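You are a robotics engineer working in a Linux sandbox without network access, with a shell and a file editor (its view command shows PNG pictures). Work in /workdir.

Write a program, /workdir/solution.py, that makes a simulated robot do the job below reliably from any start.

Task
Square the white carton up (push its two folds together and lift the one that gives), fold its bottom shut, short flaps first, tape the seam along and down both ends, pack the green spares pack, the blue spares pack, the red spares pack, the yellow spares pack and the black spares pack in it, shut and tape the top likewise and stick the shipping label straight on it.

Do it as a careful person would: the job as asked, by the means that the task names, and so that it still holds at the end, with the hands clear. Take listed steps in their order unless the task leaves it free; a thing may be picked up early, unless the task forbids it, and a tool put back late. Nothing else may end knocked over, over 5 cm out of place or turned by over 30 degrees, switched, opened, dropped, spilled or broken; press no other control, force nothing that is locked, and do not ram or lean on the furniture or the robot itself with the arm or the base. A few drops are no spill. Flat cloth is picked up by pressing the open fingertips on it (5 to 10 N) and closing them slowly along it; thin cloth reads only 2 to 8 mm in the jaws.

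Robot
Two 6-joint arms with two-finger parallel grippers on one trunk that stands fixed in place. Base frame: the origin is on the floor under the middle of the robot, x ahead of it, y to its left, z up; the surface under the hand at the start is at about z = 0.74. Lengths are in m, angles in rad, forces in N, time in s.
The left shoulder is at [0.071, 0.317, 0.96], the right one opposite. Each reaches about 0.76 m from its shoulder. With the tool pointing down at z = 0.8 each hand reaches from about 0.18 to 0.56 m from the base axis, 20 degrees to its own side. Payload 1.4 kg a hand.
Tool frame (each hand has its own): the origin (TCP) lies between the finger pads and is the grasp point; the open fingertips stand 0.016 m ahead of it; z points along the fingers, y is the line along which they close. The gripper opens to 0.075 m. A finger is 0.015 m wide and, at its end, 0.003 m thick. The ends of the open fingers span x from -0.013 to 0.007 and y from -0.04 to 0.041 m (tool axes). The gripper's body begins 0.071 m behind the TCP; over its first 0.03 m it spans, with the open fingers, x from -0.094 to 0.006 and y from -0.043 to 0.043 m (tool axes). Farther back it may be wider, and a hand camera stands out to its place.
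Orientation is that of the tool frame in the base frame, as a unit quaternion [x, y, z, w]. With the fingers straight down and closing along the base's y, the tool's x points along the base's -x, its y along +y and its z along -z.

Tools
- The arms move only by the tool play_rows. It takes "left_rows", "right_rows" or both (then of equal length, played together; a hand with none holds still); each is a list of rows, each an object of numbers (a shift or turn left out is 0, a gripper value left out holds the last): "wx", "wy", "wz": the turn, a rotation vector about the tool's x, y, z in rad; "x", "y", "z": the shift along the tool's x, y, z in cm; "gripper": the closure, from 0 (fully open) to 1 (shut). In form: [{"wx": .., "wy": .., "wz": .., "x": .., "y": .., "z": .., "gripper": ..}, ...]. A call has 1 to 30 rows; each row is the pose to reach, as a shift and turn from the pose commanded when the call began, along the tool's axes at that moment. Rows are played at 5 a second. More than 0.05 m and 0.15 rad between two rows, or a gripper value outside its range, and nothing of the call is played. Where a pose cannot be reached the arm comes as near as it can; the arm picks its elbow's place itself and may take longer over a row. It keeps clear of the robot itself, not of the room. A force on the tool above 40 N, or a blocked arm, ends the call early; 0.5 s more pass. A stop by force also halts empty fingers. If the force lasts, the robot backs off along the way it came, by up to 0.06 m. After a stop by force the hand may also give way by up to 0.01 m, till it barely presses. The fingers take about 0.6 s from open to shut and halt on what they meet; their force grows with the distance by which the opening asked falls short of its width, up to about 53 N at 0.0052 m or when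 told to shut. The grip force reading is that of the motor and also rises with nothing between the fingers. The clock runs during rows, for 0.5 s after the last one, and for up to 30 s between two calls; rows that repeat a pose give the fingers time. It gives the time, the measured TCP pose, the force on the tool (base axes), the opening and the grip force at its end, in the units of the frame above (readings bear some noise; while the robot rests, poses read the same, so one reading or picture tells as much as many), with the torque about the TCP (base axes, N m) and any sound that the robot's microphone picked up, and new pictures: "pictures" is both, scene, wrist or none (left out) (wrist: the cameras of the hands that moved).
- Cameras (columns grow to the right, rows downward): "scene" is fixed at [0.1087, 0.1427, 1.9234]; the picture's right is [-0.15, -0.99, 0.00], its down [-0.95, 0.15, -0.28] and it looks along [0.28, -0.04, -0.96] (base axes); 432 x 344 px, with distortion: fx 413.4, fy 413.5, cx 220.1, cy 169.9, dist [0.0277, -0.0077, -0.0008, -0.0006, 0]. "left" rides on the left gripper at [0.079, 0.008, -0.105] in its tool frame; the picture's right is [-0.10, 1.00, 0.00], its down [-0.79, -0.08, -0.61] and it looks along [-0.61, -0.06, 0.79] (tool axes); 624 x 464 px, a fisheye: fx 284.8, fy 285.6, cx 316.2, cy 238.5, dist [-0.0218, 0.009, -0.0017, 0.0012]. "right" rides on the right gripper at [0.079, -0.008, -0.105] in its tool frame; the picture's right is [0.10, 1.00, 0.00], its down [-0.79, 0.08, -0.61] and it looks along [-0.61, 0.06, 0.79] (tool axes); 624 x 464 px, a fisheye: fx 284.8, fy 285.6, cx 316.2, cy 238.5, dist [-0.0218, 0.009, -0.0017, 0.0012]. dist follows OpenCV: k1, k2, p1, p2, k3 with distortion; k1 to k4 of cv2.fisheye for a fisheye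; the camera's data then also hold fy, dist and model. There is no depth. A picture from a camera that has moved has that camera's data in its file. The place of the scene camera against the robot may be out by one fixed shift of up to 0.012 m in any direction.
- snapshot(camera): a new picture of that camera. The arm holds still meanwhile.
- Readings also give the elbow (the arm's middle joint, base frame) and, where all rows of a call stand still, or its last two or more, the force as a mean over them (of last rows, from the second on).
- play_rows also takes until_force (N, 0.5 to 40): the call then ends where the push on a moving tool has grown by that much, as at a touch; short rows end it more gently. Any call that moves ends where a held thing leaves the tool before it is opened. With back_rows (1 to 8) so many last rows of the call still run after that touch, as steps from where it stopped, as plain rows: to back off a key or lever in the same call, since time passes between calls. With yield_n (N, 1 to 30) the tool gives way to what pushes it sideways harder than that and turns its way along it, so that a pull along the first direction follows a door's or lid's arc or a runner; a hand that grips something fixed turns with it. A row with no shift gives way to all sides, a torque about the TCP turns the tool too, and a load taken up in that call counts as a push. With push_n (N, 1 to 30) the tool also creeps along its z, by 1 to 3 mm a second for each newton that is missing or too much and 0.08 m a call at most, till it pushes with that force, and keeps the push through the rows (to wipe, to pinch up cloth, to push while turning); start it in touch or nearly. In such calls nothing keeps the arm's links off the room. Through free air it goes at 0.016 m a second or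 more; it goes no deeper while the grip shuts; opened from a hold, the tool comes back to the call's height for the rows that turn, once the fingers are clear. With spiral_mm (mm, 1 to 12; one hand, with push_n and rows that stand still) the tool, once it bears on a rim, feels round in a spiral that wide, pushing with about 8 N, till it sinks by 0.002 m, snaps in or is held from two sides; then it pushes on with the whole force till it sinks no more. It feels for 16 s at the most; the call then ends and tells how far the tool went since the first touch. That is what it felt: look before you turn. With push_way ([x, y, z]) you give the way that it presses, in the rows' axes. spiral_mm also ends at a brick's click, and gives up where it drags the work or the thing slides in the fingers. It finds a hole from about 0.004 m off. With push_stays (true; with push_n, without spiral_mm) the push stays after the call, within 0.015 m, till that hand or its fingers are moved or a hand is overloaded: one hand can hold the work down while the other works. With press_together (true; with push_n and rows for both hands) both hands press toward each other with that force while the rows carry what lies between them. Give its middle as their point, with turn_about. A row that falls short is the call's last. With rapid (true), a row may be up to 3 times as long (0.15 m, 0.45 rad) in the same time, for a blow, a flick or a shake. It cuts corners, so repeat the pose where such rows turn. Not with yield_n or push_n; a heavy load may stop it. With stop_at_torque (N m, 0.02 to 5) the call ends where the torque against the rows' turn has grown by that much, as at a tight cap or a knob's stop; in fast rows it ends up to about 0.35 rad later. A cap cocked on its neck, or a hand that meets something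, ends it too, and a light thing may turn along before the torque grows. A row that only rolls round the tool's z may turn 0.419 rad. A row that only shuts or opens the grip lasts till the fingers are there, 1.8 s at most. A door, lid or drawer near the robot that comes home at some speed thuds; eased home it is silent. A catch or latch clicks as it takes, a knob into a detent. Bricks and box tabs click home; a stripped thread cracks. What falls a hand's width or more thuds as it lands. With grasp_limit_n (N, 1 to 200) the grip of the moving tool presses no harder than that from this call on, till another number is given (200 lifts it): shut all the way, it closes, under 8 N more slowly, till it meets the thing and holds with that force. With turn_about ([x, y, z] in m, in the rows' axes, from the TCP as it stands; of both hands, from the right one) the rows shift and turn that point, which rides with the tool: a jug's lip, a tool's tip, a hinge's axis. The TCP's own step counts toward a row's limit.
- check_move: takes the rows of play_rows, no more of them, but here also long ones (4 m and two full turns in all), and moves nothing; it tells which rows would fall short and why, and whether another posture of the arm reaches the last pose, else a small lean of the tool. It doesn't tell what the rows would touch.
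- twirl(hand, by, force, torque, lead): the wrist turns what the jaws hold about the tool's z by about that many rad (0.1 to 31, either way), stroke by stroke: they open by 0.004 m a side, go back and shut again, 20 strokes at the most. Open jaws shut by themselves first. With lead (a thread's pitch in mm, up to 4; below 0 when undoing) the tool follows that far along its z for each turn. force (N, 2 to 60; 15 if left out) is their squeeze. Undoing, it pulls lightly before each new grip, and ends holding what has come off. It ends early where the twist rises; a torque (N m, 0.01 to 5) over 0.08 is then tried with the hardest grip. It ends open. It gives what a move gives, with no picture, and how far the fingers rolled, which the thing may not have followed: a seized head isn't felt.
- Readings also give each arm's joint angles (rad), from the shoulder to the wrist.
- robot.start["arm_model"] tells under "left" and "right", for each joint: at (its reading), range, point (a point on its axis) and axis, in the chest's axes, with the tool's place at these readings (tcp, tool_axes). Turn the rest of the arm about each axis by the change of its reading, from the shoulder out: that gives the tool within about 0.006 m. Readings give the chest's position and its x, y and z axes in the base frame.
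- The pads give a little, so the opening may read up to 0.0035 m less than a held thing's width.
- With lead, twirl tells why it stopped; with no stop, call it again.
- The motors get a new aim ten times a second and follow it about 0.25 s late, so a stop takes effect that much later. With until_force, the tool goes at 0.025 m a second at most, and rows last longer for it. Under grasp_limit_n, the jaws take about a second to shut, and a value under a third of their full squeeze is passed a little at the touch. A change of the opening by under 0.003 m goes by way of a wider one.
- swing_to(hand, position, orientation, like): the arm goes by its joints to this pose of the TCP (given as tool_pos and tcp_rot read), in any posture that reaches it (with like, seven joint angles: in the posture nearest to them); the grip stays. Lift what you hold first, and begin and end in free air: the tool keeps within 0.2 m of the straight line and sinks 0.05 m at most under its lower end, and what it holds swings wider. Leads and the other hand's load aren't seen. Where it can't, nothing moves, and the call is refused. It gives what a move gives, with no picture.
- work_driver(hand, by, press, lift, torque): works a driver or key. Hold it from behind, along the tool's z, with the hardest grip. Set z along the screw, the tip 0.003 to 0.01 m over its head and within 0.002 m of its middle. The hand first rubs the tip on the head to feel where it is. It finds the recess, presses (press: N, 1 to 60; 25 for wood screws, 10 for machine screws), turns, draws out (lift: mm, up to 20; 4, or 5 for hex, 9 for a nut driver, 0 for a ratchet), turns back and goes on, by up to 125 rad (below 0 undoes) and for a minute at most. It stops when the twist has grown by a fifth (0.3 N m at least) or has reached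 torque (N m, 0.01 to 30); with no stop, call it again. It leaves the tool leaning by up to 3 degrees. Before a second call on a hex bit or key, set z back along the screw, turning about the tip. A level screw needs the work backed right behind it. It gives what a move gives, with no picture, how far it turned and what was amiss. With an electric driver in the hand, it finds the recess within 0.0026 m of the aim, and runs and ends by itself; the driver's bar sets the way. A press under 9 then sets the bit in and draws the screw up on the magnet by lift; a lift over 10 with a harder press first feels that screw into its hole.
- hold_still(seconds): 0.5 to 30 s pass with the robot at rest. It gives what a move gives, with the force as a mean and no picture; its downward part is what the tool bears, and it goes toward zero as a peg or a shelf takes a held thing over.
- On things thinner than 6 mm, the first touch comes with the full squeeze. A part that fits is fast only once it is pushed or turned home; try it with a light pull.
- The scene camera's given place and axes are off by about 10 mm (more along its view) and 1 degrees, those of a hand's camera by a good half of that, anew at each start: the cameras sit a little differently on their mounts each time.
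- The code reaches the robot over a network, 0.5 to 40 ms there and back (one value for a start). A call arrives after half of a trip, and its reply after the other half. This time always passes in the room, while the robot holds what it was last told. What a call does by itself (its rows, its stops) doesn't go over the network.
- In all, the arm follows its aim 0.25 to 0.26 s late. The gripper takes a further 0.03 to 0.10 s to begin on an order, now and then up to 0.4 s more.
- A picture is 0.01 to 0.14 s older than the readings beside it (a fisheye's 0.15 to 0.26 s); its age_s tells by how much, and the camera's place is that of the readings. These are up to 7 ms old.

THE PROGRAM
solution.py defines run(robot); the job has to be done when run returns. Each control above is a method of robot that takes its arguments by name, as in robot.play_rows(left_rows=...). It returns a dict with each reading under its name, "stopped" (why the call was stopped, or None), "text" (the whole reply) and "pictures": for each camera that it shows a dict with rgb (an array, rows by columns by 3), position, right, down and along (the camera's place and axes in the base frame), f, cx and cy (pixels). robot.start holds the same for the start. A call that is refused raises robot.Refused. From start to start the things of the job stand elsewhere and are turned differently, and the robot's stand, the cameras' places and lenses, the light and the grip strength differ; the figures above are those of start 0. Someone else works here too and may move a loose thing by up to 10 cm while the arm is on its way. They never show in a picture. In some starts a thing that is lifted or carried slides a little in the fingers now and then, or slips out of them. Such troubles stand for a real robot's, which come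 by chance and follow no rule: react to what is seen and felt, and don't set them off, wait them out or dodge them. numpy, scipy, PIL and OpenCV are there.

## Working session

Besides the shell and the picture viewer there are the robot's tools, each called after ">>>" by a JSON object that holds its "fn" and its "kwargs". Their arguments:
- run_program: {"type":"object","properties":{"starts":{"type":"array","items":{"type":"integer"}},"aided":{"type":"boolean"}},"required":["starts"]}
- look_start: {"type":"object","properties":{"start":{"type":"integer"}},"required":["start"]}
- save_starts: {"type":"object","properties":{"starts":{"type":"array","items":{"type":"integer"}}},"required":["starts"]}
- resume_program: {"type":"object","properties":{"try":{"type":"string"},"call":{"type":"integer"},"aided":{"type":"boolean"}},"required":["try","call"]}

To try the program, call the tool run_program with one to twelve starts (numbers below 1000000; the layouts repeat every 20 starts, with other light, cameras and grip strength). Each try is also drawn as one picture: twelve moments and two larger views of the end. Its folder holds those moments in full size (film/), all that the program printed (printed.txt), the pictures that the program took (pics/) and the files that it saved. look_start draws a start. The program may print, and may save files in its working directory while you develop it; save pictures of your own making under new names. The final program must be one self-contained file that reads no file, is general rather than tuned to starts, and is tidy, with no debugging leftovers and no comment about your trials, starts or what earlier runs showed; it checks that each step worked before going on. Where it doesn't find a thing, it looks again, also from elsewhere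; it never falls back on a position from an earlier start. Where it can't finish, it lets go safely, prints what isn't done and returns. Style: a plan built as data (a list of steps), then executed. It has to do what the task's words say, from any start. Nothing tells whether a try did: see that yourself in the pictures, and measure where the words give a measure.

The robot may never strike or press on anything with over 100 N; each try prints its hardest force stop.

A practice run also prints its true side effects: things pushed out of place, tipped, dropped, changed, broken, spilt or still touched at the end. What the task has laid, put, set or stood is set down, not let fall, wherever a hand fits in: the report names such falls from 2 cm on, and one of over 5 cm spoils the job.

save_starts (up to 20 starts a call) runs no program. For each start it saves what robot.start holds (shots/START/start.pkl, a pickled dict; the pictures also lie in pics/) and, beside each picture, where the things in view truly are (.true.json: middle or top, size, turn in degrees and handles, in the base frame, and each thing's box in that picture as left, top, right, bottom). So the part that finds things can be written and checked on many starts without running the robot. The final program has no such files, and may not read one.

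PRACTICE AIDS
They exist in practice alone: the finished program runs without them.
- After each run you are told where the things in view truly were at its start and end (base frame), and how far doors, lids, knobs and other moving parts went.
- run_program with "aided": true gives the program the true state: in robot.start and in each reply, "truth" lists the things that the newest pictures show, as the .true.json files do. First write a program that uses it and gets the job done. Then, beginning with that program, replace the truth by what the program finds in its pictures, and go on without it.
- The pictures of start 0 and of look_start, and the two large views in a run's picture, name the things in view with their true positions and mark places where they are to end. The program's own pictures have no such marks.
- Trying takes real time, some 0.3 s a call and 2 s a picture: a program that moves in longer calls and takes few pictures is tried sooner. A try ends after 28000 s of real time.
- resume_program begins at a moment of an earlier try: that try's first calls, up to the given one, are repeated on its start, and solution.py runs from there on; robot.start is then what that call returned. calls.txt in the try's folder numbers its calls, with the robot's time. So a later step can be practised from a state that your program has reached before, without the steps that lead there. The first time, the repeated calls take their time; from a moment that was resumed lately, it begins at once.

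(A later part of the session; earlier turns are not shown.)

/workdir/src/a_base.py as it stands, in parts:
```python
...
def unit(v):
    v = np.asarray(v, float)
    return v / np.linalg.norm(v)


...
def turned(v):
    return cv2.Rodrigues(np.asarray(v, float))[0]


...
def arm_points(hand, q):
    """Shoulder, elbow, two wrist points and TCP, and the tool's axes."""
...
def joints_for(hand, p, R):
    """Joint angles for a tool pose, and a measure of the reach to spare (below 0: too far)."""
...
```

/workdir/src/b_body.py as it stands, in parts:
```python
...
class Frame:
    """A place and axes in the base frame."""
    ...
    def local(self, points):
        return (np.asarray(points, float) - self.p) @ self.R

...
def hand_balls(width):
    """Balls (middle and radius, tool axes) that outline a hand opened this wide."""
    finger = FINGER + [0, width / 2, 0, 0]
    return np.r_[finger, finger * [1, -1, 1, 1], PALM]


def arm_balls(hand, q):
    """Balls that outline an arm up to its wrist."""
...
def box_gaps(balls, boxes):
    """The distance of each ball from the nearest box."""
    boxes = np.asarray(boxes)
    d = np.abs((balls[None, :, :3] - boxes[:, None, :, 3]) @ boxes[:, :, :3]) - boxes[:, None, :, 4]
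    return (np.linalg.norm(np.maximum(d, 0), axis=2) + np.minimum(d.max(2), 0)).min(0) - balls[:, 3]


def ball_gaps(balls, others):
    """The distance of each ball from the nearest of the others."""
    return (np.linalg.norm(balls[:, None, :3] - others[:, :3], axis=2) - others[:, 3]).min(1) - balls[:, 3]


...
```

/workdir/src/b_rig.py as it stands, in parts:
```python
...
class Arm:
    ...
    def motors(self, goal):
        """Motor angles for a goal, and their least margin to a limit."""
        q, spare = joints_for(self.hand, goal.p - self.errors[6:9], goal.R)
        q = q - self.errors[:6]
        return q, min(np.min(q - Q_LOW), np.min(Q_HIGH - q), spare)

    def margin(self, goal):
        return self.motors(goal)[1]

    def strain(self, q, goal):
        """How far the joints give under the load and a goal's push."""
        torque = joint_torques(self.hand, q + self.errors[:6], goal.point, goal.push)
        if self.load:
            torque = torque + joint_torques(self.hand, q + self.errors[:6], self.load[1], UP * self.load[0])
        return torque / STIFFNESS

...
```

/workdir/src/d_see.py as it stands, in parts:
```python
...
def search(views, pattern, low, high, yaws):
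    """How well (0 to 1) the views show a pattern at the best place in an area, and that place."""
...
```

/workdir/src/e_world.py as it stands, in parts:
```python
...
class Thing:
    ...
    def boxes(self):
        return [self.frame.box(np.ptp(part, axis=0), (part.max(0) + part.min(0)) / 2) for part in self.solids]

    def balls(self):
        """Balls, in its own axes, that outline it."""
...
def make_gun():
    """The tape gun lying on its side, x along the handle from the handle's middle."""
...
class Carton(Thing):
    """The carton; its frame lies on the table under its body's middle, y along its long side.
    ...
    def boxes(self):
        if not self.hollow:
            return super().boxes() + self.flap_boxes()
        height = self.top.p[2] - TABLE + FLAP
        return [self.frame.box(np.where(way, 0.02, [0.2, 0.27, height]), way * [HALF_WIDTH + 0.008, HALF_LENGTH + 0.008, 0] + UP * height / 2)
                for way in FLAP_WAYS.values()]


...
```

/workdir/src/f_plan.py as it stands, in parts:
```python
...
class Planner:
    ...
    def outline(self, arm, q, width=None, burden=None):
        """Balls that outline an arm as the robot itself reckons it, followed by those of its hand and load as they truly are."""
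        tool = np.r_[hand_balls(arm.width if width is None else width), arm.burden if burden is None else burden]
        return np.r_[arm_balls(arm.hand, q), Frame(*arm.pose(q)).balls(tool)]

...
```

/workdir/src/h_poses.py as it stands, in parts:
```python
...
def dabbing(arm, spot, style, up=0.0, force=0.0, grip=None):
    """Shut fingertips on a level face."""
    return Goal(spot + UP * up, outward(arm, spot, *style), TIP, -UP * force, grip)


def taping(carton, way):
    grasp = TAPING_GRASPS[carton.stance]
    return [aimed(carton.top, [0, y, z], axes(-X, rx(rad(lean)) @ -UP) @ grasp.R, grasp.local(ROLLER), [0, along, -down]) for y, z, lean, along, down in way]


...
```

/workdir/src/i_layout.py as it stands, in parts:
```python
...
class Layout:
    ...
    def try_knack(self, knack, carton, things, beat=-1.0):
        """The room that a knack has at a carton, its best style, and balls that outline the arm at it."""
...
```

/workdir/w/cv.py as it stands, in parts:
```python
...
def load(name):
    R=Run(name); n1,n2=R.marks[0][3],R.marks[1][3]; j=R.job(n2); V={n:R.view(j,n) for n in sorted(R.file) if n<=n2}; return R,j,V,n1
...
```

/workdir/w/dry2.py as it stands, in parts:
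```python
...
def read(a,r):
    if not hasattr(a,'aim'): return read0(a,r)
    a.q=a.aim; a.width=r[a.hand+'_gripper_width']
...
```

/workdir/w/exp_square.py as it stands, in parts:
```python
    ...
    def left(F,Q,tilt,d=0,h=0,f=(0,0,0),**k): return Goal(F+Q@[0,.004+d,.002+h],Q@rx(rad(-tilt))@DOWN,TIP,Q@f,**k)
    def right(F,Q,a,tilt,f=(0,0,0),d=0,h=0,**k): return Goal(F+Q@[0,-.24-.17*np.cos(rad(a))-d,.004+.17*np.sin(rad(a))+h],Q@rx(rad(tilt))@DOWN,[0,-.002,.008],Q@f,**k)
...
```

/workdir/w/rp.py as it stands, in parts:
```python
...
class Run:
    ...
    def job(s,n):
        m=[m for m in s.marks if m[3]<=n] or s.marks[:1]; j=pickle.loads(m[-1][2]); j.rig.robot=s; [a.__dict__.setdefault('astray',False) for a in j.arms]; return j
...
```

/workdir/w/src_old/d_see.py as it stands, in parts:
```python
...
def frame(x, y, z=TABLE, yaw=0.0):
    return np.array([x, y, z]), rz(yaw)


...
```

```bash
cd /workdir; cat src/e_world.py | sed -n 1,207p
```

```text
from b_body import *

HALF_WIDTH, HALF_LENGTH, HALF_DEPTH, FLAP, SKIN = 0.087, 0.122, 0.0505, 0.085, 0.002
HALF_TUBE = HALF_DEPTH + FLAP
SHORT_HINGE = -0.0035
LEFT_FOLD, RIGHT_FOLD = 0.1178, -0.286
PACKS = {"green": (0.09, 0.052, 0.04), "blue": (0.085, 0.05, 0.032), "red": (0.075, 0.045, 0.026),
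         "yellow": (0.062, 0.04, 0.03), "black": (0.06, 0.036, 0.024)}
LABEL = (0.114, 0.076, 0.0)
FEEDER_TOP = 0.075
ROLL, ROLLER = np.array([0.13, 0.027, 0.029]), np.array([0.232, -0.03, 0.029])
TABLE_SIZE = np.array([0.7, 1.2])


def block(size, middle=(0, 0, 0)):
    """The eight corners of a box."""
    return (np.indices((2, 2, 2)).reshape(3, -1).T - 0.5) * size + middle


def resting(size, x=0.0, y=0.0):
    return block(size, (x, y, size[2] / 2))


def corners_of(box, margin=0.0):
    return Frame(box[:, 3], box[:, :3])(block(2 * (box[:, 4] + margin)))


def drum(middle, radius, heights, count=20):
    return np.array([middle + rz(a) @ [radius, 0, z] for a in np.arange(count) * 2 * np.pi / count for z in heights])


def grid(xs, ys, z=0.0):
    return np.stack(np.broadcast_arrays(np.asarray(xs)[:, None], ys, z), -1)


def patch(half_x, half_y, x=0.0, y=0.0, rim=1.0):
    """Points that fill a rectangle, or a band this wide along the inside of its rim."""
    points = grid(*(np.linspace(-half, half, 1 + int(half / 0.001)) for half in (half_x, half_y))).reshape(-1, 3)
    return points[(np.abs(points[:, :2]) > [half_x - rim, half_y - rim]).any(1)] + [x, y, 0]


def ring(inner, outer, middle):
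    points = patch(outer, outer)
    return points[np.abs(2 * np.linalg.norm(points, axis=1) - inner - outer) <= outer - inner] + middle * [1, 1, 0]


class Thing:
    """Something that stands on the table.

    solids are the corners of the boxes that it fills; outlines are (corners, look inside, look outside) of convex parts
    whose edges show in pictures; pattern is (look, height, points) for what shows from above, at one of its yaws (degrees).
    A thing that gets carried has a width in the jaws, and a weight that acts at its middle.
    """

    def __init__(self, solids, outlines=(), pattern=(), yaws=(), width=0.0, weight=0.0, frame=None):
        self.solids, self.outlines, self.pattern, self.yaws = solids, outlines, pattern, yaws
        self.width, self.weight, self.frame = width, weight, frame

    @property
    def centre(self):
        return np.vstack(self.solids).mean(0)

    @property
    def size(self):
        return np.ptp(np.vstack(self.solids), axis=0)

    def boxes(self):
        return [self.frame.box(np.ptp(part, axis=0), (part.max(0) + part.min(0)) / 2) for part in self.solids]

    def balls(self):
        """Balls, in its own axes, that outline it."""
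        balls = []
        for part in self.solids:
            radius = np.clip(np.ptp(part, axis=0).min() / 2, 0.002, 0.016)
            steps = [np.linspace(a + radius, b - radius, 1 + int((b - a) / 0.033)) for a, b in zip(part.min(0), part.max(0))]
            balls += [[*middle, radius] for middle in product(*steps)]
        return np.array(balls)

    def moved(self, frame):
        return Thing(self.solids, self.outlines, frame=frame)


def make_pack(colour, face="label"):
    """A spares pack with its label, its base or a side up."""
    length, width, height = size = np.take(PACKS[colour], (0, 2, 1) if face == "side" else (0, 1, 2))
    return Thing([resting(size)], [(resting(size), "not table", "table")],
                 [(colour, height, patch(length / 2, width / 2, rim=0.005)),
                  ("pale" if face == "label" else colour, height, patch(length / 2 - 0.008, width / 2 - 0.008)),
                  ("table", height / 2, patch(length / 2 + 0.025, width / 2 + 0.025, rim=0.012))], range(0, 180, 8), width, 0.7)


def make_gun():
    """The tape gun lying on its side, x along the handle from the handle's middle."""
    handle = block((0.124, 0.023, 0.032), (0, 0, ROLL[2]))
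    roll = [block(size, ROLL) for size in ((0.106, 0.06, 0.056), (0.06, 0.106, 0.056))]
    return Thing([handle, *roll, block((0.07, 0.036, 0.056), ROLLER + [-0.021, 0.004, 0])],
                 [(handle, "red", "not red"), (drum(ROLL, 0.053, (-0.024, 0.024)), "tape", "table")],
                 [("red", 0.045, patch(0.055, 0.008)), ("tape", 0.054, ring(0.039, 0.05, ROLL)), ("red", 0.055, ring(0, 0.033, ROLL))],
                 range(0, 360, 8), 0.023, 3.8)


def make_feeder():
    """The label feeder, x along the offered label from that label's middle and away from its free end."""
    label = block(LABEL, (0, 0, FEEDER_TOP))
    return Thing([resting((0.118, 0.12, FEEDER_TOP), 0.027), label], [(label, "card", "not card")],
                 [("pale", FEEDER_TOP, patch(0.055, 0.036, rim=0.006)), ("black", FEEDER_TOP, patch(0.008, 0.05, 0.07)),
                  ("black", FEEDER_TOP, np.r_[patch(0.04, 0.006, 0.02, 0.048), patch(0.04, 0.006, 0.02, -0.048)]),
                  ("pale", FEEDER_TOP, patch(0.008, 0.034, -0.046))], range(-72, 73, 6))


def make_sheet():
    """The instruction sheet that leans back on its stand, from the middle of its foot."""
    steps = [resting((0.2 - 0.025 * k, 0.43, 0.045 * (k + 1)), 0.1 + 0.0125 * k) for k in range(6)]
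    face = np.array([[0.15 * k, y, 0.003 + 0.255 * k] for y in (-0.21, 0.21) for k in (0, 1)])
    return Thing(steps, [(face, "card", "table")],
                 [("card", 0, patch(0.008, 0.2, 0.012)), ("table", 0, patch(0.008, 0.2, -0.012))]
                 + [("table", 0, patch(0.01, 0.02, 0, y)) for y in (-0.24, 0.24)], range(-21, 22, 3))


def make_table():
    """The table from its near right corner, with the wall that may stand at its right end."""
    return Thing([block((2.0, 0.2, 2.0), (0.3, -0.1, 0))], [],
                 [("table", 0, patch(0.012, 0.4, 0.014, 0.4)), ("not table", 0, patch(0.012, 0.4, -0.014, 0.4)),
                  ("table", 0, patch(0.25, 0.012, 0.25, 0.014)), ("not table", 0, patch(0.25, 0.012, 0.25, -0.014))], range(-4, 5, 2))


def overturned(name):
    """The other ways in which a thing may lie once it has fallen."""
    return [make_pack(name, face) for face in ("label", "side", "base")] if name in PACKS else []


UNSEEN = Thing([resting((1.0, 2.0, 0.08), 0.6), resting((0.5, 2.0, 0.3), 0.8), block((2.0, 0.2, 2.0), (0.5, -0.57, 0))], frame=standing(0, 0, 0))
FLAP_WAYS = {"far": X, "near": -X, "left": Y, "right": -Y}
FLAT_SECTION = [(LEFT_FOLD, 0), (LEFT_FOLD, 0.0078), (-0.05, 0.0137), (RIGHT_FOLD, 0.0137), (RIGHT_FOLD, 0.006), (-0.12, 0)]
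SECTION = [(a * (HALF_WIDTH + notch), b * (HALF_LENGTH - notch)) for a, b, notch in product((1, -1), (1, -1), (SKIN, -SKIN))]


class Carton(Thing):
    """The carton; its frame lies on the table under its body's middle, y along its long side.

    Its stance is flat, tube (lying, both ends open), on flaps (bottom up), on side (bottom shut) or upright; slant is
    the angle between its walls; flaps holds the angles, in degrees, of the flaps that are uppermost.
    """

    def __init__(self, frame, stance="flat", slant=90, shut=0):
        self.frame, self.stance, self.slant = frame, stance, 2 if stance == "flat" else slant
        self.flaps = dict.fromkeys(FLAP_WAYS, shut) if stance in ("on flaps", "upright") else {}
        self.hollow = False

    def but(self, **changes):
        other = deepcopy(self)
        vars(other).update(changes)
        return other

    @property
    def solids(self):
        if self.stance == "flat":
            return [np.array([[x, y, z] for x in (-HALF_TUBE, HALF_TUBE) for y, z in FLAT_SECTION])]
        if self.stance in ("tube", "on side"):
            ends = -HALF_TUBE, HALF_TUBE if self.stance == "tube" else HALF_DEPTH + SKIN
            wall = rx(rad(90 - self.slant))[:, 2]
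            return [np.array([[x, y, 0] + wall * (z + HALF_WIDTH + SKIN) for x in ends for z, y in SECTION])]
        return [np.array([self.skew[:, 0] * x + [0, y, z] for x, y in SECTION for z in (0, self.top.p[2] - TABLE + SKIN)])]

    @property
    def skew(self):
        """How the end walls of the standing carton are turned out of square."""
        return rz(rad(self.slant - 90))

    @property
    def outlines(self):
        looks = ("card", "not card") if self.stance == "flat" else ("wall", "table")
        return [(np.vstack(self.solids + [self.frame.local(flap) for flap in self.raised()]), *looks)]

    @property
    def middle(self):
        return self.frame.then(UP * {"on flaps": HALF_TUBE + 0.0005, "upright": HALF_DEPTH + SKIN}.get(self.stance, HALF_WIDTH + SKIN))

    @property
    def top(self):
        """A frame between the hinges of the upper long flaps."""
        return self.middle.then(UP * HALF_DEPTH)

    def flap_boxes(self):
        boxes = []
        for name, angle in self.flaps.items():
            way = FLAP_WAYS[name]
            out, half = (HALF_WIDTH, HALF_LENGTH) if way[0] else (HALF_LENGTH, HALF_WIDTH)
            place, facing = (self.skew @ way * out, way) if way[0] else (way * out + UP * SHORT_HINGE, self.skew @ way)
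            hinge = self.top.then(place, axes(UP, facing) @ ry(-rad(angle)))
            boxes.append(hinge.box((2 * SKIN, 2 * half - 0.01, FLAP), UP * FLAP / 2))
        return boxes

    def raised(self):
        """The corners of the flaps that stand straight up."""
        return [corners_of(box) for box, angle in zip(self.flap_boxes(), self.flaps.values()) if angle == 0]

    def boxes(self):
        if not self.hollow:
            return super().boxes() + self.flap_boxes()
        height = self.top.p[2] - TABLE + FLAP
        return [self.frame.box(np.where(way, 0.02, [0.2, 0.27, height]), way * [HALF_WIDTH + 0.008, HALF_LENGTH + 0.008, 0] + UP * height / 2)
                for way in FLAP_WAYS.values()]


FLAT_MIDDLE = (LEFT_FOLD + RIGHT_FOLD) / 2
FLAT_PATTERN = [("card", 0.01, patch(0.133, 0.2, rim=0.04)), ("not card", 0.0, patch(0.16, 0.227, rim=0.022))]
```

```bash
cd /workdir; cat > w/anc2.py <<'E'
from rp import *
from scipy.optimize import differential_evolution as de
def ghost(arm,goal,width):
    q=arm.motors(goal)[0]; q=q+arm.strain(q,goal); P,R=arm_points(arm.hand,q)
    return np.r_[arm_balls(arm.hand,q),Frame(P[4],R).balls(hand_balls(width))]
def evalu(j,C,spot,style,verbose=False):
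    L,Rr=j.arms; P=j.planner
    keys=[dabbing(L,C.top(spot),style,0.03),dabbing(L,C.top(spot),style,0,12),dabbing(L,C.top(spot),style,0,12).but(push=np.array([0,4.2,-12]))]
    m=min(L.margin(k) for k in keys)
    g=min(ball_gaps(ghost(L,k,0),j.G).min() for k in keys)
    t=min(ball_gaps(P.outline(L,L.motors(k)[0],0,NOTHING),j.Tt).min() for k in keys[:2])
    b=min(box_gaps(np.delete(P.outline(L,L.motors(k)[0],0,NOTHING)[:44],FINGERS,0)[2:],j.B).min() for k in keys[:2])
    f=box_gaps(P.outline(L,L.motors(keys[1])[0],0,NOTHING)[14:22],j.B).min()
    if verbose: print('   margin %.2f ghost %.3f true %.3f box %.3f fing %.3f'%(m,g,t,b,f))
    return min(.15*m,g,t,b+.005,f+.025)
for r,n in (('092_start50',305),('092_start53',240),('092_start59',215),('092_start48',260),('092_start48',520)):
    R=Run(r); j=R.job(n); C=j.carton; j.right.load=(3.8,TAPING_GRASPS[C.stance].local(make_gun().centre))
    goals=taping(C,TAPE_ON[-1:]+TAPE_DOWN)
    j.G=np.vstack([ghost(j.right,g,.022) for g in goals]); j.Tt=np.vstack([j.planner.outline(j.right,j.right.motors(g)[0],**TAPE[C.stance].shape) for g in goals])
    j.B=Carton(C.frame,C.stance,shut=90).boxes()+TRUNK
    room,st,_=j.layout.try_knack(ANCHOR,C,j.things); print(r,C.stance,C.frame.p.round(3),st); evalu(j,C,*st,True)
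    res=de(lambda x:-evalu(j,C,[x[0],x[1],SKIN],x[2:]),[(-.07,-.03),(-.08,.08),(-10,70),(-50,50),(-180,180)],maxiter=25,popsize=10,seed=1,polish=False)
    x=res.x; print('   best',x.round(3)); evalu(j,C,[x[0],x[1],SKIN],x[2:],True)
E
cd w; time python anc2.py
```

```text
092_start50 on flaps [ 0.473 -0.018  0.74 ] ((-0.06, 0.05, 0.002), (32, 20, 0))
   margin 0.77 ghost -0.005 true 0.014 box 0.073 fing 0.022
   best [ -0.069   0.065  28.401  31.517 -24.617]
   margin 0.63 ghost 0.013 true 0.022 box 0.074 fing 0.023
092_start53 on flaps [ 0.454 -0.057  0.74 ] ((-0.06, 0.02, 0.002), (32, 0, 0))
   margin 0.76 ghost -0.003 true 0.015 box 0.074 fing 0.023
   best [ -0.068   0.027  27.587  13.795 -33.093]
   margin 0.65 ghost 0.017 true 0.026 box 0.074 fing 0.022
092_start59 on flaps [ 0.472 -0.018  0.74 ] ((-0.06, 0.02, 0.002), (32, 10, 0))
   margin 0.86 ghost 0.008 true 0.017 box 0.074 fing 0.023
   best [ -0.067   0.057  26.647  30.668 -41.187]
   margin 0.67 ghost 0.015 true 0.022 box 0.074 fing 0.022
092_start48 on flaps [ 0.475 -0.021  0.74 ] ((-0.06, 0.05, 0.002), (32, 20, 0))
   margin 0.84 ghost 0.007 true 0.019 box 0.073 fing 0.022
   best [ -0.069   0.069  25.51   31.959 -41.731]
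   margin 0.64 ghost 0.014 true 0.021 box 0.074 fing 0.023
092_start48 upright [ 0.489 -0.098  0.74 ] ((-0.06, 0.02, 0.002), (25, 0, 0))
   margin 0.66 ghost 0.014 true 0.020 box 0.080 fing 0.022
   best [ -0.066   0.056  20.279   4.078 -11.381]
   margin 0.73 ghost 0.020 true 0.022 box 0.082 fing 0.021
real	0m29.717s
user	0m29.272s
sys	0m0.636s
```

```bash
cd /workdir; cat > w/anc3.py <<'E'
exec(open('anc2.py').read().split("for r,n in")[0])
def pair(A,B,k):
    d=np.linalg.norm(A[:,None,:3]-B[:,:3],axis=2)-A[:,3:]-B[:,3]; o=[]
    for i in np.argsort(d.min(1))[:4]: jn=d[i].argmin(); o.append(f'L{i}{A[i,:3].round(2)}-R{jn%k}@{jn//k}{B[jn,:3].round(2)} {d[i,jn]:.3f}')
    return o
for r,n in (('092_start50',305),('092_start53',240),('092_start48',520)):
    R=Run(r); j=R.job(n); C=j.carton; j.right.load=(3.8,TAPING_GRASPS[C.stance].local(make_gun().centre))
    goals=taping(C,TAPE_ON[-1:]+TAPE_DOWN)
    j.G=np.vstack([ghost(j.right,g,.022) for g in goals]); j.Tt=np.vstack([j.planner.outline(j.right,j.right.motors(g)[0],**TAPE[C.stance].shape) for g in goals])
    j.B=Carton(C.frame,C.stance,shut=90).boxes()+TRUNK
    print(r,[ (arm_points('right',j.right.motors(g)[0])[0][1:].round(2).tolist(), j.right.margin(g).round(2)) for g in goals[::7]])
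    for xs in ((-.07,-.03),(.03,.07)):
        res=de(lambda x:-evalu(j,C,[x[0],x[1],SKIN],x[2:]),[xs,(-.1,.1),(-10,75),(-50,50),(-180,180)],maxiter=25,popsize=10,seed=1,polish=False)
        x=res.x; print('   best',x.round(3)); evalu(j,C,[x[0],x[1],SKIN],x[2:],True)
        k=dabbing(j.left,C.top([x[0],x[1],SKIN]),x[2:],0,12)
        print('     ',pair(ghost(j.left,k,0),j.G,44)); print('     ',pair(j.planner.outline(j.left,j.left.motors(k)[0],0,NOTHING),j.Tt,len(j.Tt)//8))
E
cd w; time python anc3.py
```

```text
092_start50 [([[0.14, -0.1, 1.14], [0.22, 0.12, 1.05], [0.25, 0.19, 1.06], [0.42, 0.22, 1.06]], np.float64(0.71)), ([[0.14, -0.07, 1.09], [0.22, 0.15, 1.0], [0.24, 0.22, 1.01], [0.41, 0.25, 1.01]], np.float64(0.63))]
   best [ -0.069   0.062  29.794  32.038 -20.273]
   margin 0.66 ghost 0.014 true 0.020 box 0.073 fing 0.022
      ['L4[0.14 0.21 1.21]-R10@3[0.22 0.19 1.15] 0.014', 'L8[0.27 0.06 1.17]-R7@2[0.19 0.06 1.11] 0.015', 'L6[0.21 0.12 1.22]-R10@2[0.23 0.17 1.14] 0.015', 'L7[0.24 0.09 1.19]-R7@3[0.19 0.08 1.11] 0.015']
      ['L8[0.26 0.06 1.18]-R7@2[0.19 0.06 1.11] 0.020', 'L4[0.13 0.21 1.21]-R10@3[0.22 0.19 1.14] 0.022', 'L7[0.23 0.09 1.2 ]-R7@3[0.19 0.08 1.11] 0.023', 'L6[0.21 0.13 1.22]-R10@2[0.23 0.17 1.14] 0.026']
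   best [  0.031   0.051  44.464  22.807 -25.738]
   margin 1.08 ghost -0.008 true -0.002 box 0.026 fing 0.017
      ['L6[0.25 0.16 1.2 ]-R10@2[0.23 0.17 1.14] -0.008', 'L4[0.16 0.23 1.2 ]-R11@3[0.23 0.21 1.16] -0.007', 'L5[0.22 0.18 1.23]-R11@3[0.23 0.21 1.16] 0.003', 'L7[0.28 0.13 1.18]-R10@2[0.23 0.17 1.14] 0.004']
      ['L38[0.44 0.04 1.03]-R63@0[0.44 0.09 1.03] -0.001', 'L34[0.47 0.08 1.05]-R62@0[0.46 0.09 1.03] -0.000', 'L17[0.45 0.05 0.96]-R91@0[0.44 0.06 0.95] 0.001', 'L6[0.25 0.16 1.21]-R10@2[0.23 0.17 1.14] 0.003']
092_start53 [([[0.14, -0.11, 1.15], [0.23, 0.11, 1.05], [0.26, 0.17, 1.06], [0.43, 0.18, 1.06]], np.float64(0.64)), ([[0.15, -0.07, 1.1], [0.23, 0.14, 1.0], [0.26, 0.21, 1.01], [0.43, 0.21, 1.01]], np.float64(0.61))]
   best [ -0.065   0.071  21.934  25.925 -37.088]
   margin 0.48 ghost 0.016 true 0.017 box 0.074 fing 0.023
      ['L7[0.25 0.07 1.2 ]-R7@2[0.2  0.05 1.12] 0.016', 'L4[0.15 0.19 1.2 ]-R10@3[0.24 0.17 1.15] 0.018', 'L8[0.27 0.03 1.18]-R7@2[0.2  0.05 1.12] 0.019', 'L6[0.22 0.11 1.22]-R10@2[0.24 0.16 1.14] 0.022']
      ['L37[0.33 0.03 1.02]-R43@0[0.34 0.08 1.  ] 0.017', 'L34[0.4  0.03 1.06]-R79@0[0.43 0.06 1.06] 0.018', 'L21[0.42 0.01 1.04]-R63@0[0.43 0.05 1.03] 0.019', 'L8[0.27 0.04 1.19]-R6@2[0.19 0.01 1.14] 0.024']
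   best [  0.03    0.045  46.207  28.647 -12.904]
   margin 0.86 ghost -0.002 true 0.007 box 0.024 fing 0.016
      ['L4[0.16 0.19 1.19]-R10@3[0.24 0.17 1.15] -0.001', 'L6[0.24 0.1  1.19]-R10@2[0.24 0.16 1.14] 0.000', 'L7[0.27 0.07 1.17]-R7@3[0.2  0.06 1.11] 0.004', 'L5[0.21 0.13 1.22]-R10@2[0.24 0.16 1.14] 0.009']
      ['L4[0.16 0.19 1.19]-R10@3[0.24 0.18 1.14] 0.007', 'L17[ 0.44 -0.    0.96]-R91@0[0.43 0.03 0.95] 0.009', 'L6[0.24 0.11 1.2 ]-R10@2[0.24 0.16 1.13] 0.010', 'L7[0.26 0.07 1.18]-R7@3[0.2  0.07 1.11] 0.010']
092_start48 [([[0.17, -0.08, 1.1], [0.28, 0.12, 1.0], [0.31, 0.19, 1.0], [0.48, 0.14, 0.98]], np.float64(0.39)), ([[0.18, -0.06, 1.05], [0.28, 0.15, 0.95], [0.31, 0.22, 0.96], [0.48, 0.17, 0.93]], np.float64(0.37))]
   best [-0.058  0.07  19.117  7.426 -3.656]
   margin 0.70 ghost 0.020 true 0.020 box 0.080 fing 0.021
      ['L7[0.31 0.05 1.14]-R7@2[0.24 0.07 1.07] 0.021', 'L4[0.2  0.16 1.15]-R10@3[0.29 0.19 1.09] 0.022', 'L6[0.28 0.08 1.16]-R7@3[0.24 0.08 1.07] 0.022', 'L43[0.31 0.04 0.93]-R43@5[0.34 0.09 0.94] 0.027']
      ['L43[0.32 0.04 0.94]-R43@0[0.37 0.06 0.93] 0.020', 'L14[ 0.44 -0.03  0.87]-R91@0[ 0.48 -0.01  0.86] 0.024', 'L34[ 0.48 -0.04  0.97]-R63@0[0.48 0.01 0.95] 0.024', 'L38[ 0.43 -0.04  0.96]-R63@0[0.48 0.01 0.95] 0.027']
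   best [ 0.036  0.041 39.466  6.689 35.195]
   margin 0.78 ghost 0.006 true 0.007 box 0.051 fing 0.021
      ['L6[0.3  0.08 1.13]-R7@2[0.24 0.07 1.07] 0.007', 'L4[0.21 0.16 1.14]-R10@2[0.29 0.18 1.08] 0.008', 'L7[0.33 0.05 1.11]-R7@2[0.24 0.07 1.07] 0.014', 'L5[0.27 0.1  1.16]-R7@3[0.24 0.08 1.07] 0.020']
      ['L37[ 0.5  -0.02  0.94]-R62@0[0.5  0.01 0.95] 0.007', 'L15[ 0.51 -0.04  0.87]-R90@0[ 0.5  -0.01  0.86] 0.011', 'L25[ 0.5  -0.05  0.87]-R90@0[ 0.5  -0.01  0.86] 0.013', 'L43[0.43 0.06 0.91]-R79@7[0.48 0.05 0.91] 0.013']
real	0m35.291s
user	0m34.204s
sys	0m1.288s
```

```bash
cd /workdir; cat > w/anc4.py <<'E'
exec(open('anc2.py').read().split("for r,n in")[0])
def pair(A,B):
    d=np.linalg.norm(A[:,None,:3]-B[:,:3],axis=2)-A[:,3:]-B[:,3]; o=[]
    for i in np.argsort(d.min(1))[:2]: jn=d[i].argmin(); o.append(f'L{i}-R{jn} {d[i,jn]:.3f}')
    return o
def gh(hand,p,R,w):
    q=joints_for(hand,p,R)[0]; return np.r_[arm_balls(hand,q),Frame(p,R).balls(hand_balls(w))]
for d in sorted(glob.glob('/workdir/runs/09[02]_*')):
    log=pickle.load(open(d+'/log.pkl','rb')); told=None; low=[]
    for n,name,kw,rep in log:
        if 'left_tool_pos' not in rep: continue
        rd={h:(np.array(rep[h+'_tool_pos']),Rot.from_quat(rep[h+'_tcp_rot']).as_matrix()) for h in SIDE}
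        if told is None: told=dict(rd)
        if name=='swing_to': told[kw['hand']]=(np.array(kw['position']),Rot.from_quat(kw['orientation']).as_matrix())
        if name=='play_rows':
            N=max(len(kw.get(h+'_rows',[])) for h in SIDE); m=re.search(r'row (\d+): the arm would meet the other',rep['text']); cur=dict(told); best=(1,)
            for i in range(int(m[1]) if m else N):
                for h in SIDE:
                    if h+'_rows' in kw: w=kw[h+'_rows'][i]; cur[h]=(told[h][0]+told[h][1]@[w['x'],w['y'],w['z']]/100,told[h][1]@turned([w['wx'],w['wy'],w['wz']]))
                A,B=[gh(h,*cur[h],rep[h+'_gripper_width']) for h in SIDE]
                if m and i>=int(m[1])-2: print(d[-11:],n,'row',i+1,pair(A,B),re.findall('short by [^)]*',rep['text']) if i==int(m[1])-1 else 'ok')
                else: best=min(best,(ball_gaps(A,B).min(),n,pair(A,B)[0]))
            told=cur; low.append(best)
            if m: break
            if rep['stopped']: told=dict(rd)
    print(d[-11:],'passed',[b[1:] for b in sorted(low)[:4]])
E
cd w; time python anc4.py
```

```text
090_start40 passed [(36, 'L30-R10 0.066'), (39, 'L30-R10 0.087'), (148, 'L10-R21 0.124'), (134, 'L10-R21 0.124')]
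090_start41 passed [(23, 'L10-R21 0.106'), (196, 'L22-R19 0.119'), (206, 'L11-R11 0.121'), (216, 'L11-R11 0.121')]
090_start42 passed [(37, 'L2-R11 0.033'), (40, 'L2-R11 0.049'), (34, 'L30-R11 0.049'), (202, 'L21-R31 0.052')]
090_start43 passed [(238, 'L6-R10 0.012'), (441, 'L7-R7 0.017'), (241, 'L43-R31 0.018'), (235, 'L43-R34 0.019')]
090_start44 passed [(194, 'L21-R31 0.043'), (209, 'L12-R21 0.049'), (192, 'L21-R31 0.049'), (207, 'L12-R21 0.052')]
090_start45 passed [(56, 'L31-R11 0.064'), (55, 'L30-R11 0.071'), (52, 'L30-R11 0.072'), (20, 'L10-R21 0.112')]
090_start46 passed [(36, 'L0-R11 0.067'), (33, 'L31-R31 0.075'), (39, 'L0-R11 0.089'), (42, 'L31-R31 0.145')]
090_start47 passed [(46, 'L31-R10 0.034'), (43, 'L31-R10 0.039'), (24, 'L11-R21 0.100'), (40, 'L0-R11 0.108')]
092_start48 passed [(251, 'L43-R8 0.011'), (504, 'L6-R7 0.013'), (250, 'L6-R10 0.014'), (503, 'L7-R6 0.018')]
092_start49 passed [(243, 'L43-R8 0.017'), (245, 'L43-R31 0.019'), (242, 'L4-R10 0.019'), (471, 'L43-R11 0.022')]
092_start50 319 row 23 ['L43-R4 0.045', 'L42-R5 0.064'] ok
092_start50 319 row 24 ['L43-R4 0.016', 'L42-R5 0.047'] ['short by 0.017 m and 0.035 rad']
092_start50 passed [(24, 'L11-R21 0.034'), (318, 'L43-R16 0.050'), (298, 'L31-R43 0.051'), (297, 'L23-R43 0.052')]
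092_start51 passed [(27, 'L11-R0 0.057'), (30, 'L11-R0 0.082'), (21, 'L11-R21 0.090'), (24, 'L11-R0 0.100')]
092_start52 passed [(314, 'L43-R7 0.005'), (316, 'L22-R31 0.018'), (313, 'L43-R7 0.020'), (315, 'L43-R7 0.023')]
092_start53 255 row 6 ['L43-R8 0.012', 'L7-R6 0.046'] ok
092_start53 255 row 7 ['L43-R8 0.010', 'L42-R7 0.046'] ['short by 0.005 m and 0.0 rad']
092_start53 passed [(255, 'L43-R8 0.014'), (251, 'L39-R21 0.015'), (254, 'L7-R7 0.016'), (252, 'L43-R8 0.017')]
092_start54 passed [(280, 'L6-R10 0.007'), (278, 'L43-R31 0.009'), (509, 'L6-R7 0.011'), (279, 'L7-R10 0.017')]
092_start55 passed [(322, 'L6-R10 0.003'), (321, 'L7-R10 0.013'), (222, 'L43-R31 0.013'), (219, 'L6-R10 0.014')]
092_start56 passed [(522, 'L6-R7 0.009'), (265, 'L6-R10 0.016'), (521, 'L7-R7 0.017'), (566, 'L32-R20 0.021')]
092_start59 227 row 19 ['L43-R7 0.020', 'L4-R11 0.035'] ok
092_start59 227 row 20 ['L43-R8 0.018', 'L4-R11 0.042'] ['short by 0.004 m and 0.0 rad']
092_start59 passed [(227, 'L43-R32 0.026'), (206, 'L23-R43 0.027'), (207, 'L31-R43 0.035'), (175, 'L31-R21 0.041')]
real	0m12.520s
user	0m12.639s
sys	0m0.072s
```

```bash
cd /workdir; python - <<'E'
s=open('w/anc4.py').read()
s=s.replace("if m and i>=int(m[1])-2: print(","""Bf=np.vstack([np.linspace(B[0],B[4],20),np.linspace(B[5],B[9],20),B[4:]]); k=ball_gaps(Bf,A[43:]).argmin(); g=ball_gaps(Bf,A[43:]).min()
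                if g<.021: cam.append((round(g,3),n,i+1,'FAIL' if m and i==int(m[1])-1 else '',k,unit(cur['left'][1].T@(Bf[k,:3]-A[43,:3])).round(2).tolist()))
                if 0: print(""").replace("told=None; low=[]","told=None; low=[]; cam=[]").replace("print(d[-11:],'passed',[b[1:] for b in sorted(low)[:4]])","[print(d[-11:],c) for c in [min(c for c in cam if c[1]==n) for n in sorted({c[1] for c in cam})]]").replace('09[02]_*','0[89][0-9]_*').replace("log=pickle.load(open(d+'/log.pkl','rb'))","log=pickle.load(open(d+'/log.pkl','rb')) if os.path.exists(d+'/log.pkl') else []")
open('w/anc5.py','w').write(s)
E
cd w; time python anc5.py | sed 's/np.float64//g; s/np.int64//g'
```

```text
084_start35 ((0.02), 220, 7, '', (68), [0.7, -0.31, 0.65])
090_start43 ((0.019), 235, 6, '', (70), [0.91, -0.38, -0.15])
090_start43 ((0.018), 241, 13, '', (67), [0.55, 0.74, 0.39])
090_start43 ((0.02), 439, 16, '', (27), [0.71, 0.46, -0.54])
092_start48 ((0.01), 251, 9, '', (34), [0.54, 0.2, -0.82])
092_start48 ((0.02), 253, 11, '', (67), [0.68, -0.23, 0.69])
092_start49 ((0.013), 243, 9, '', (32), [0.64, 0.04, -0.77])
092_start49 ((0.019), 245, 12, '', (67), [0.98, -0.08, 0.16])
092_start50 ((0.016), 319, 24, 'FAIL', (19), [0.43, 0.85, -0.3])
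092_start52 ((0.019), 313, 30, '', (30), [0.42, 0.01, -0.91])
092_start52 ((0.004), 314, 9, '', (29), [0.63, -0.07, -0.78])
092_start52 ((0.019), 315, 1, '', (27), [0.61, -0.23, -0.76])
092_start53 ((0.013), 252, 18, '', (32), [0.86, -0.36, -0.38])
092_start53 ((0.009), 255, 7, 'FAIL', (33), [0.57, 0.19, -0.8])
092_start54 ((0.009), 278, 8, '', (67), [0.44, 0.76, 0.47])
092_start54 ((0.017), 283, 12, '', (67), [0.58, 0.68, 0.44])
092_start54 ((0.02), 510, 1, '', (79), [0.39, 0.84, -0.37])
092_start55 ((0.013), 222, 13, '', (67), [0.42, 0.89, 0.17])
092_start55 ((0.019), 319, 6, '', (57), [0.48, 0.03, -0.88])
092_start55 ((0.019), 320, 4, '', (67), [0.76, 0.58, -0.3])
092_start59 ((0.014), 227, 20, 'FAIL', (32), [0.77, -0.38, -0.51])
real	0m18.462s
user	0m18.547s
sys	0m0.068s
```

```bash
cd /workdir; grep -n "outline(\|posed(\|arm_balls\|at_rest\|PALM\|FINGERS" src/*.py | grep -v "^src/f_plan\|^src/b_body"; cat src/k_table.py
```

```text
src/g_eyes.py:24:        own, other = (self.planner.outline(each, each.q) for each in (arm, self.rig.other(arm)))
src/g_eyes.py:27:        fingers = np.split(own[FINGERS], 2)
src/g_eyes.py:28:        for part in (*fingers, np.r_[fingers[0][-3:], fingers[1][-3:], own[FINGERS.stop:][:6]]):
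src/g_eyes.py:40:            partner = self.planner.posed(arm, goals[arm])
src/i_layout.py:102:        partner = np.vstack([NOTHING] + [self.planner.posed(self.rig.right, goal, **TAPE[carton.stance].shape) for goal in knack.beside(carton)])
src/i_layout.py:106:        return room, style, [] if style is None else [self.planner.posed(arm, goal, **knack.shape) for goal in keys(*style)]
src/j_job.py:30:        goals = {arm: at_rest(arm) for arm in arms if not np.allclose(arm.goal.p, at_rest(arm).p)}
src/l_carton.py:248:    swept = np.vstack([job.planner.posed(job.right, goal) for goal in gun_goals])
from j_job import *

# What is looked for at first: by which hand, and between which corners.
SOUGHT = {"sheet": ("left", (0.48, -0.3), (0.9, 0.45)), "feeder": ("right", (0.22, -0.68), (0.82, -0.05)),
          "gun": ("right", (0.12, -0.58), (0.6, 0)), **dict.fromkeys(PACKS, ("left", (0.12, -0.1), (0.85, 0.78))),
          "table": ("right", (0.08, -0.78), (0.38, -0.35))}


def calibrate(job):
    """Find the flat carton, and from many views of it how the arms and their cameras are off."""
    job.things["unseen"] = UNSEEN
    job.rest(*job.arms)
    for y, swing in ((0.05, 20), (0.15, 0), (-0.05, 40)):
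        views = job.eyes.look(job.arms, np.array([0.42, y, TABLE]), 0.42, 55, swing)
        match, frame = max((search([view], FLAT_PATTERN, (0.17, -0.25), (0.62, 0.35), rad(range(-42, 43, 6))) for view in views), key=lambda found: found[0])
        if match > 0.6:
            break
    else:
        raise Trouble("the flat carton is not to be seen")
    carton = Carton(frame.then(-Y * FLAT_MIDDLE))
    for arm in job.arms:
        job.rest(job.rig.other(arm))
        for goal in job.planner.varied_views(arm, frame(Y * 0.04 * arm.side), 7):
            job.go({arm: goal})
            views.append(job.eyes.view(arm))
    if job.eyes.calibrate(views, [carton], WIDE)[0] < 60 * len(views):
        raise Trouble("the views of the flat carton do not agree")
    job.things["carton"], job.first_views = carton, views


def survey(job):
    """Find everything else on the table, and refine the calibration on all of it."""
    makers = {"table": make_table, "sheet": make_sheet, "feeder": make_feeder, "gun": make_gun}
    views, found = list(job.first_views), {}
    for arm, (x, y) in product(job.arms[::-1], ((0.55, 0.3), (0.4, 0.45))):
        job.rest(job.rig.other(arm))
        views += job.eyes.look([arm], np.array([x, y * arm.side, TABLE]), 0.38, 65)
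    for name, (hand, low, high) in SOUGHT.items():
        found[name] = make_pack(name) if name in PACKS else makers[name]()
        if name == "table":
            high = high[0], min(high[1], found["feeder"].frame.p[1] - 0.06, found["gun"].frame.p[1] - 0.12)
        targets = list(product((0.7, 0.3), repeat=2))
        while not job.eyes.spot(found[name], views, low, high):
            if not targets:
                raise Trouble(f"the {name} is not to be seen")
            arm = getattr(job, hand)
            job.rest(job.rig.other(arm))
            views += job.eyes.look([arm], np.r_[low + np.subtract(high, low) * targets.pop(), TABLE], 0.38, 60)
    job.things.update(found)
    del job.things["unseen"]
    job.rest(job.left)
    views += job.eyes.find(job.right, "feeder")
    job.eyes.calibrate(views, [thing for thing in job.things.values() if thing.outlines], CLOSE)
    job.gun_home = job.things["gun"].frame
    job.layout.choose_stations()
    job.layout.choose_station("label", {"gun": job.things["gun"]}, [label_knack(job.things["feeder"])])


def ready_gun(job):
    """See that the tape gun lies aside, turned so that it can be taken up for taping."""
    arm, gun = job.right, job.things["gun"]
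    cartons = [Carton(job.layout.stations[name].frame, STATIONS[name][0], shut=90) for name in ("bottom", "top")]
    handy = lambda frame, room: all(any(job.usable(arm, "gun", frame, [TAPING_GRASPS[carton.stance]], room, carton=carton)) for carton in cartons)
    if (job.carton.stance != "flat" or job.layout.spare(gun) > 0) and handy(gun.frame, 0.005):
        return
    for apart, spare in ((0.035, 0.035), (0.025, 0.015), (0.025, 0), (0.02, -0.015), (0.01, 0), (0.01, -0.015), (0.005, -0.03)):
        places = job.layout.free_places("gun", np.arange(0.16, 0.62, 0.015), np.arange(-0.6, -0.1, 0.015), range(-150, 151, 10), apart, spare)
        if job.carry(arm, "gun", (frame for frame in places if handy(frame, 0.012)), CARRY_GRASPS):
            return
    raise Trouble("there is no place to lay the tape gun aside")


def stowing_grasps(job, pack, berth, carton):
    """The grasps in which a pack goes to a berth, the roomiest first."""
    arm, knack, walls = job.left, stow_knack(pack, berth), Carton(carton.frame, "upright")
    walls.hollow = True
    gap = job.planner.gauge(arm, ["carton"], {**job.layout.fixtures(), "carton": walls}, (), **knack.shape)
    rated = [(job.planner.rate(arm, knack.keys(arm, carton, grasp), gap, 0.005), grasp) for grasp, in knack.styles]
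    return [grasp for room, grasp in sorted(rated, key=lambda pair: -min(pair[0], 0.012)) if room > 0.005]


def draw_near(job, colour):
    """Slide a pack that cannot be grasped where it lies toward the robot, under the fingertips."""
    arm, pack = job.left, job.things[colour]
    job.eyes.find(arm, colour)
    others, balls = [box for name, thing in job.things.items() if name != colour for box in thing.boxes()], pack.balls()
    frame, homeward = pack.frame, unit((arm_base(arm.hand) - pack.frame.p) * [1, 1, 0])

    def worth(shift):
        gap = min(box_gaps(Frame(frame.p + shift * share, frame.R).balls(balls), others).min() for share in np.linspace(0.2, 1, 5))
        graspable = any(job.usable(arm, colour, Frame(frame.p + shift, frame.R), pack_grasps(pack, FAR_TILTS), 0.02))
        return min(gap, 0.015), graspable, shift @ homeward - np.linalg.norm(shift) * (1.5 if graspable else 0)

    shift = max((rz(rad(bearing)) @ homeward * length for bearing in range(-60, 61, 15) for length in (0.04, 0.07, 0.1, 0.14)), key=worth)
    tipping = lambda spot: np.max(np.abs(frame.local(spot + 0.7 * pack.size[2] * unit(shift)))[:2] - pack.size[:2] / 2)
    spots = sorted(frame(grid((0, 0.25, -0.25), (0, 0.12, -0.12, 0.24, -0.24), 1).reshape(-1, 3) * pack.size), key=tipping)
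    spot, style = job.planner.choose(arm, f"reach the {colour} pack", product(spots, product(range(15, 46, 5), (0,), (0, 100, -100))),
                                     lambda spot, style: [dabbing(arm, spot + shift * k, style, up) for k in (0, 1) for up in (0, 0.03)],
                                     enough=0.01, touch=[colour], width=0.015)
    start, end = (dabbing(arm, spot + shift * k, style, 0, 6) for k in (0, 1))
    pull = start.push + 3 * unit(shift)
    job.go({arm: dabbing(arm, spot, style, 0.03, grip=1 if style[2] else 0.8)})
    job.move({arm: [dabbing(arm, spot, style), start, start.but(push=pull), end.but(push=pull), end,
                    dabbing(arm, spot + shift, style), dabbing(arm, spot + shift, style, 0.03)]}, speed=0.05)
    pack.frame = Frame(frame.p + shift, frame.R)
    job.eyes.find(arm, colour)


def pack_places(job, colour, grasps, spare, carton):
    """Free places from which a pack can be taken in one of these grasps while the carton stands open."""
    places = job.layout.free_places(colour, np.arange(0.18, 0.66, 0.025), np.arange(0.1, 0.76, 0.025), range(0, 180, 30), 0.03, spare)
    return (frame for frame in places if any(job.usable(job.left, colour, frame, grasps, 0.018, open_carton=carton)))


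def make_room(job):
    """Bring each pack to where it is out of the way, and can be grasped or drawn near past the open carton."""
    job.layout.choose_stations(gun=job.things["gun"])
    arm, carton = job.left, job.layout.stations["pack"]

    def lies_well(colour, spare):
        pack = job.things[colour]
        return job.layout.spare(pack) > spare / 2 and (carton.frame.local(pack.frame.p)[1] > HALF_LENGTH + 0.04 or any(
            job.usable(arm, colour, pack.frame, pack_grasps(pack, FAR_TILTS), max(spare / 2, 0.008), open_carton=carton)))

    for spare in (0.022, 0.022, 0.022, 0.012, 0.004, -0.01, -0.04):
        amiss = [colour for colour in PACKS if not lies_well(colour, spare)]
        if not amiss:
            return
        for colour in sorted(amiss, key=lambda colour: np.linalg.norm(job.things[colour].frame.p - arm_base(arm.hand))):
            grasps = pack_grasps(job.things[colour], FAR_TILTS)
            if not any(job.usable(arm, colour, job.things[colour].frame, grasps)):
                draw_near(job, colour)
            if not lies_well(colour, spare):
                wishes = stowing_grasps(job, job.things[colour], BERTHS[colour], carton)[:4], grasps[:8]
                job.carry(arm, colour, chain(*(pack_places(job, colour, wish, max(spare, 0), carton) for wish in wishes)), grasps)
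    raise Trouble("the packs cannot be got out of the way")


def bring_to_hand(job, colour, grasps):
    """Gives one of these grasps in which a pack can be taken, once it or the packs round it have been moved as needed."""
    arm, pack = job.left, job.things[colour]
    apart = lambda frame: np.linalg.norm(frame.p - pack.frame.p)
    for hemmed_in in (False, False, True, False, True, False, True, False):
        for grasp in job.usable(arm, colour, pack.frame, grasps):
            return grasp
        if job.carry(arm, colour, pack_places(job, colour, grasps[:4], -1, job.carton), pack_grasps(pack, FAR_TILTS)):
            continue
        for other in sorted(set(PACKS) & set(job.things) - {colour}, key=lambda other: apart(job.things[other].frame)) if hemmed_in else ():
            ways = pack_grasps(job.things[other], FAR_TILTS)
            if job.carry(arm, other, (frame for frame in pack_places(job, other, ways[:2], -1, job.carton) if apart(frame) > 0.18), ways):
                break
        else:
            draw_near(job, colour)
    raise Trouble(f"the {colour} pack cannot be taken up for packing")


def free_berths(job, colour):
    """Berths for a pack, each on top of whatever lies there: those that bear it and keep it low first, and of these its own."""
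    length, width, height = job.things[colour].size
    rated = []
    for x, y, _, lean in (BERTHS[colour], *SPARE_BERTHS):
        sole = patch(width / 2, length / 2, x, y)
        ground = np.zeros(len(sole))
        for pack in job.stowed:
            ground = np.maximum(ground, (np.abs(pack.frame.local(sole)) < pack.size / 2)[:, :2].all(1) * (pack.frame(pack.size)[2] - FLOOR))
        level = ground.max()
        rated.append((np.mean(ground > level - 0.005) < 0.55, max(level + height, 0.056), (x, y, level, lean)))
    return [berth for *_, berth in sorted(rated, key=lambda each: each[:2])]


def is_stowed(job, colour):
    """Look for a pack in the open carton, and note how it lies there."""
    pack = job.eyes.find_inside(job.left, colour, {FLOOR} | {round(other.frame(other.size)[2], 3) for other in job.stowed})
    if pack:
        job.stowed.append(pack)
        del job.things[colour]
    return bool(pack)


def stow(job, colour):
    """Set a pack down in the open carton."""
    if colour not in job.things:
        return
    arm, pack = job.left, job.things[colour]
    job.rest(job.right)
    for berth in free_berths(job, colour):
        grasps = stowing_grasps(job, pack, berth, job.carton)
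        if grasps:
            break
    grasp = bring_to_hand(job, colour, grasps)
    job.take(arm, colour, grasp)
    job.eyes.find_carton([job.right])
    job.rest(job.right)
    above, *down = stowing(job.carton, pack, berth, grasp)
    job.go({arm: above}, speed=0.16)
    job.move({arm: down}, speed=0.07)
    job.check_grip(arm, colour, pack.width)
    job.check_down(f"the {colour} pack does not go down to its berth", 0.012, arm)
    job.part_with(arm, Frame(np.add(berth[:3], UP * FLOOR), rz(np.pi / 2)))
    job.stowed.append(job.things.pop(colour))
    job.move({arm: arm.goal.but(grip=closure_for(pack.width + 0.008))}, rest=3)
    job.move({arm: above}, speed=0.1)
    job.eyes.view(arm)


def recover(job):
    """Let go safely, and find whatever has slipped from a hand."""
    job.let_go()
    for name, arm in list(job.fallen.items()):
        if not (name in PACKS and job.carton.stance == "upright" and is_stowed(job, name)):
            job.eyes.find(arm, name)
        del job.fallen[name]


def return_gun(job):
    """Lay the tape gun back where it was found."""
    gun = job.things["gun"]
    at_home = lambda: np.linalg.norm(gun.frame([-ROLL, ROLL]) - job.gun_home([-ROLL, ROLL]), axis=1).max() < 0.025
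    if not at_home() and job.carry(job.right, "gun", [job.gun_home], CARRY_GRASPS):
        job.eyes.confirm(job.right, "gun")
    if not at_home():
        raise Trouble("the tape gun is not back at its place")
```

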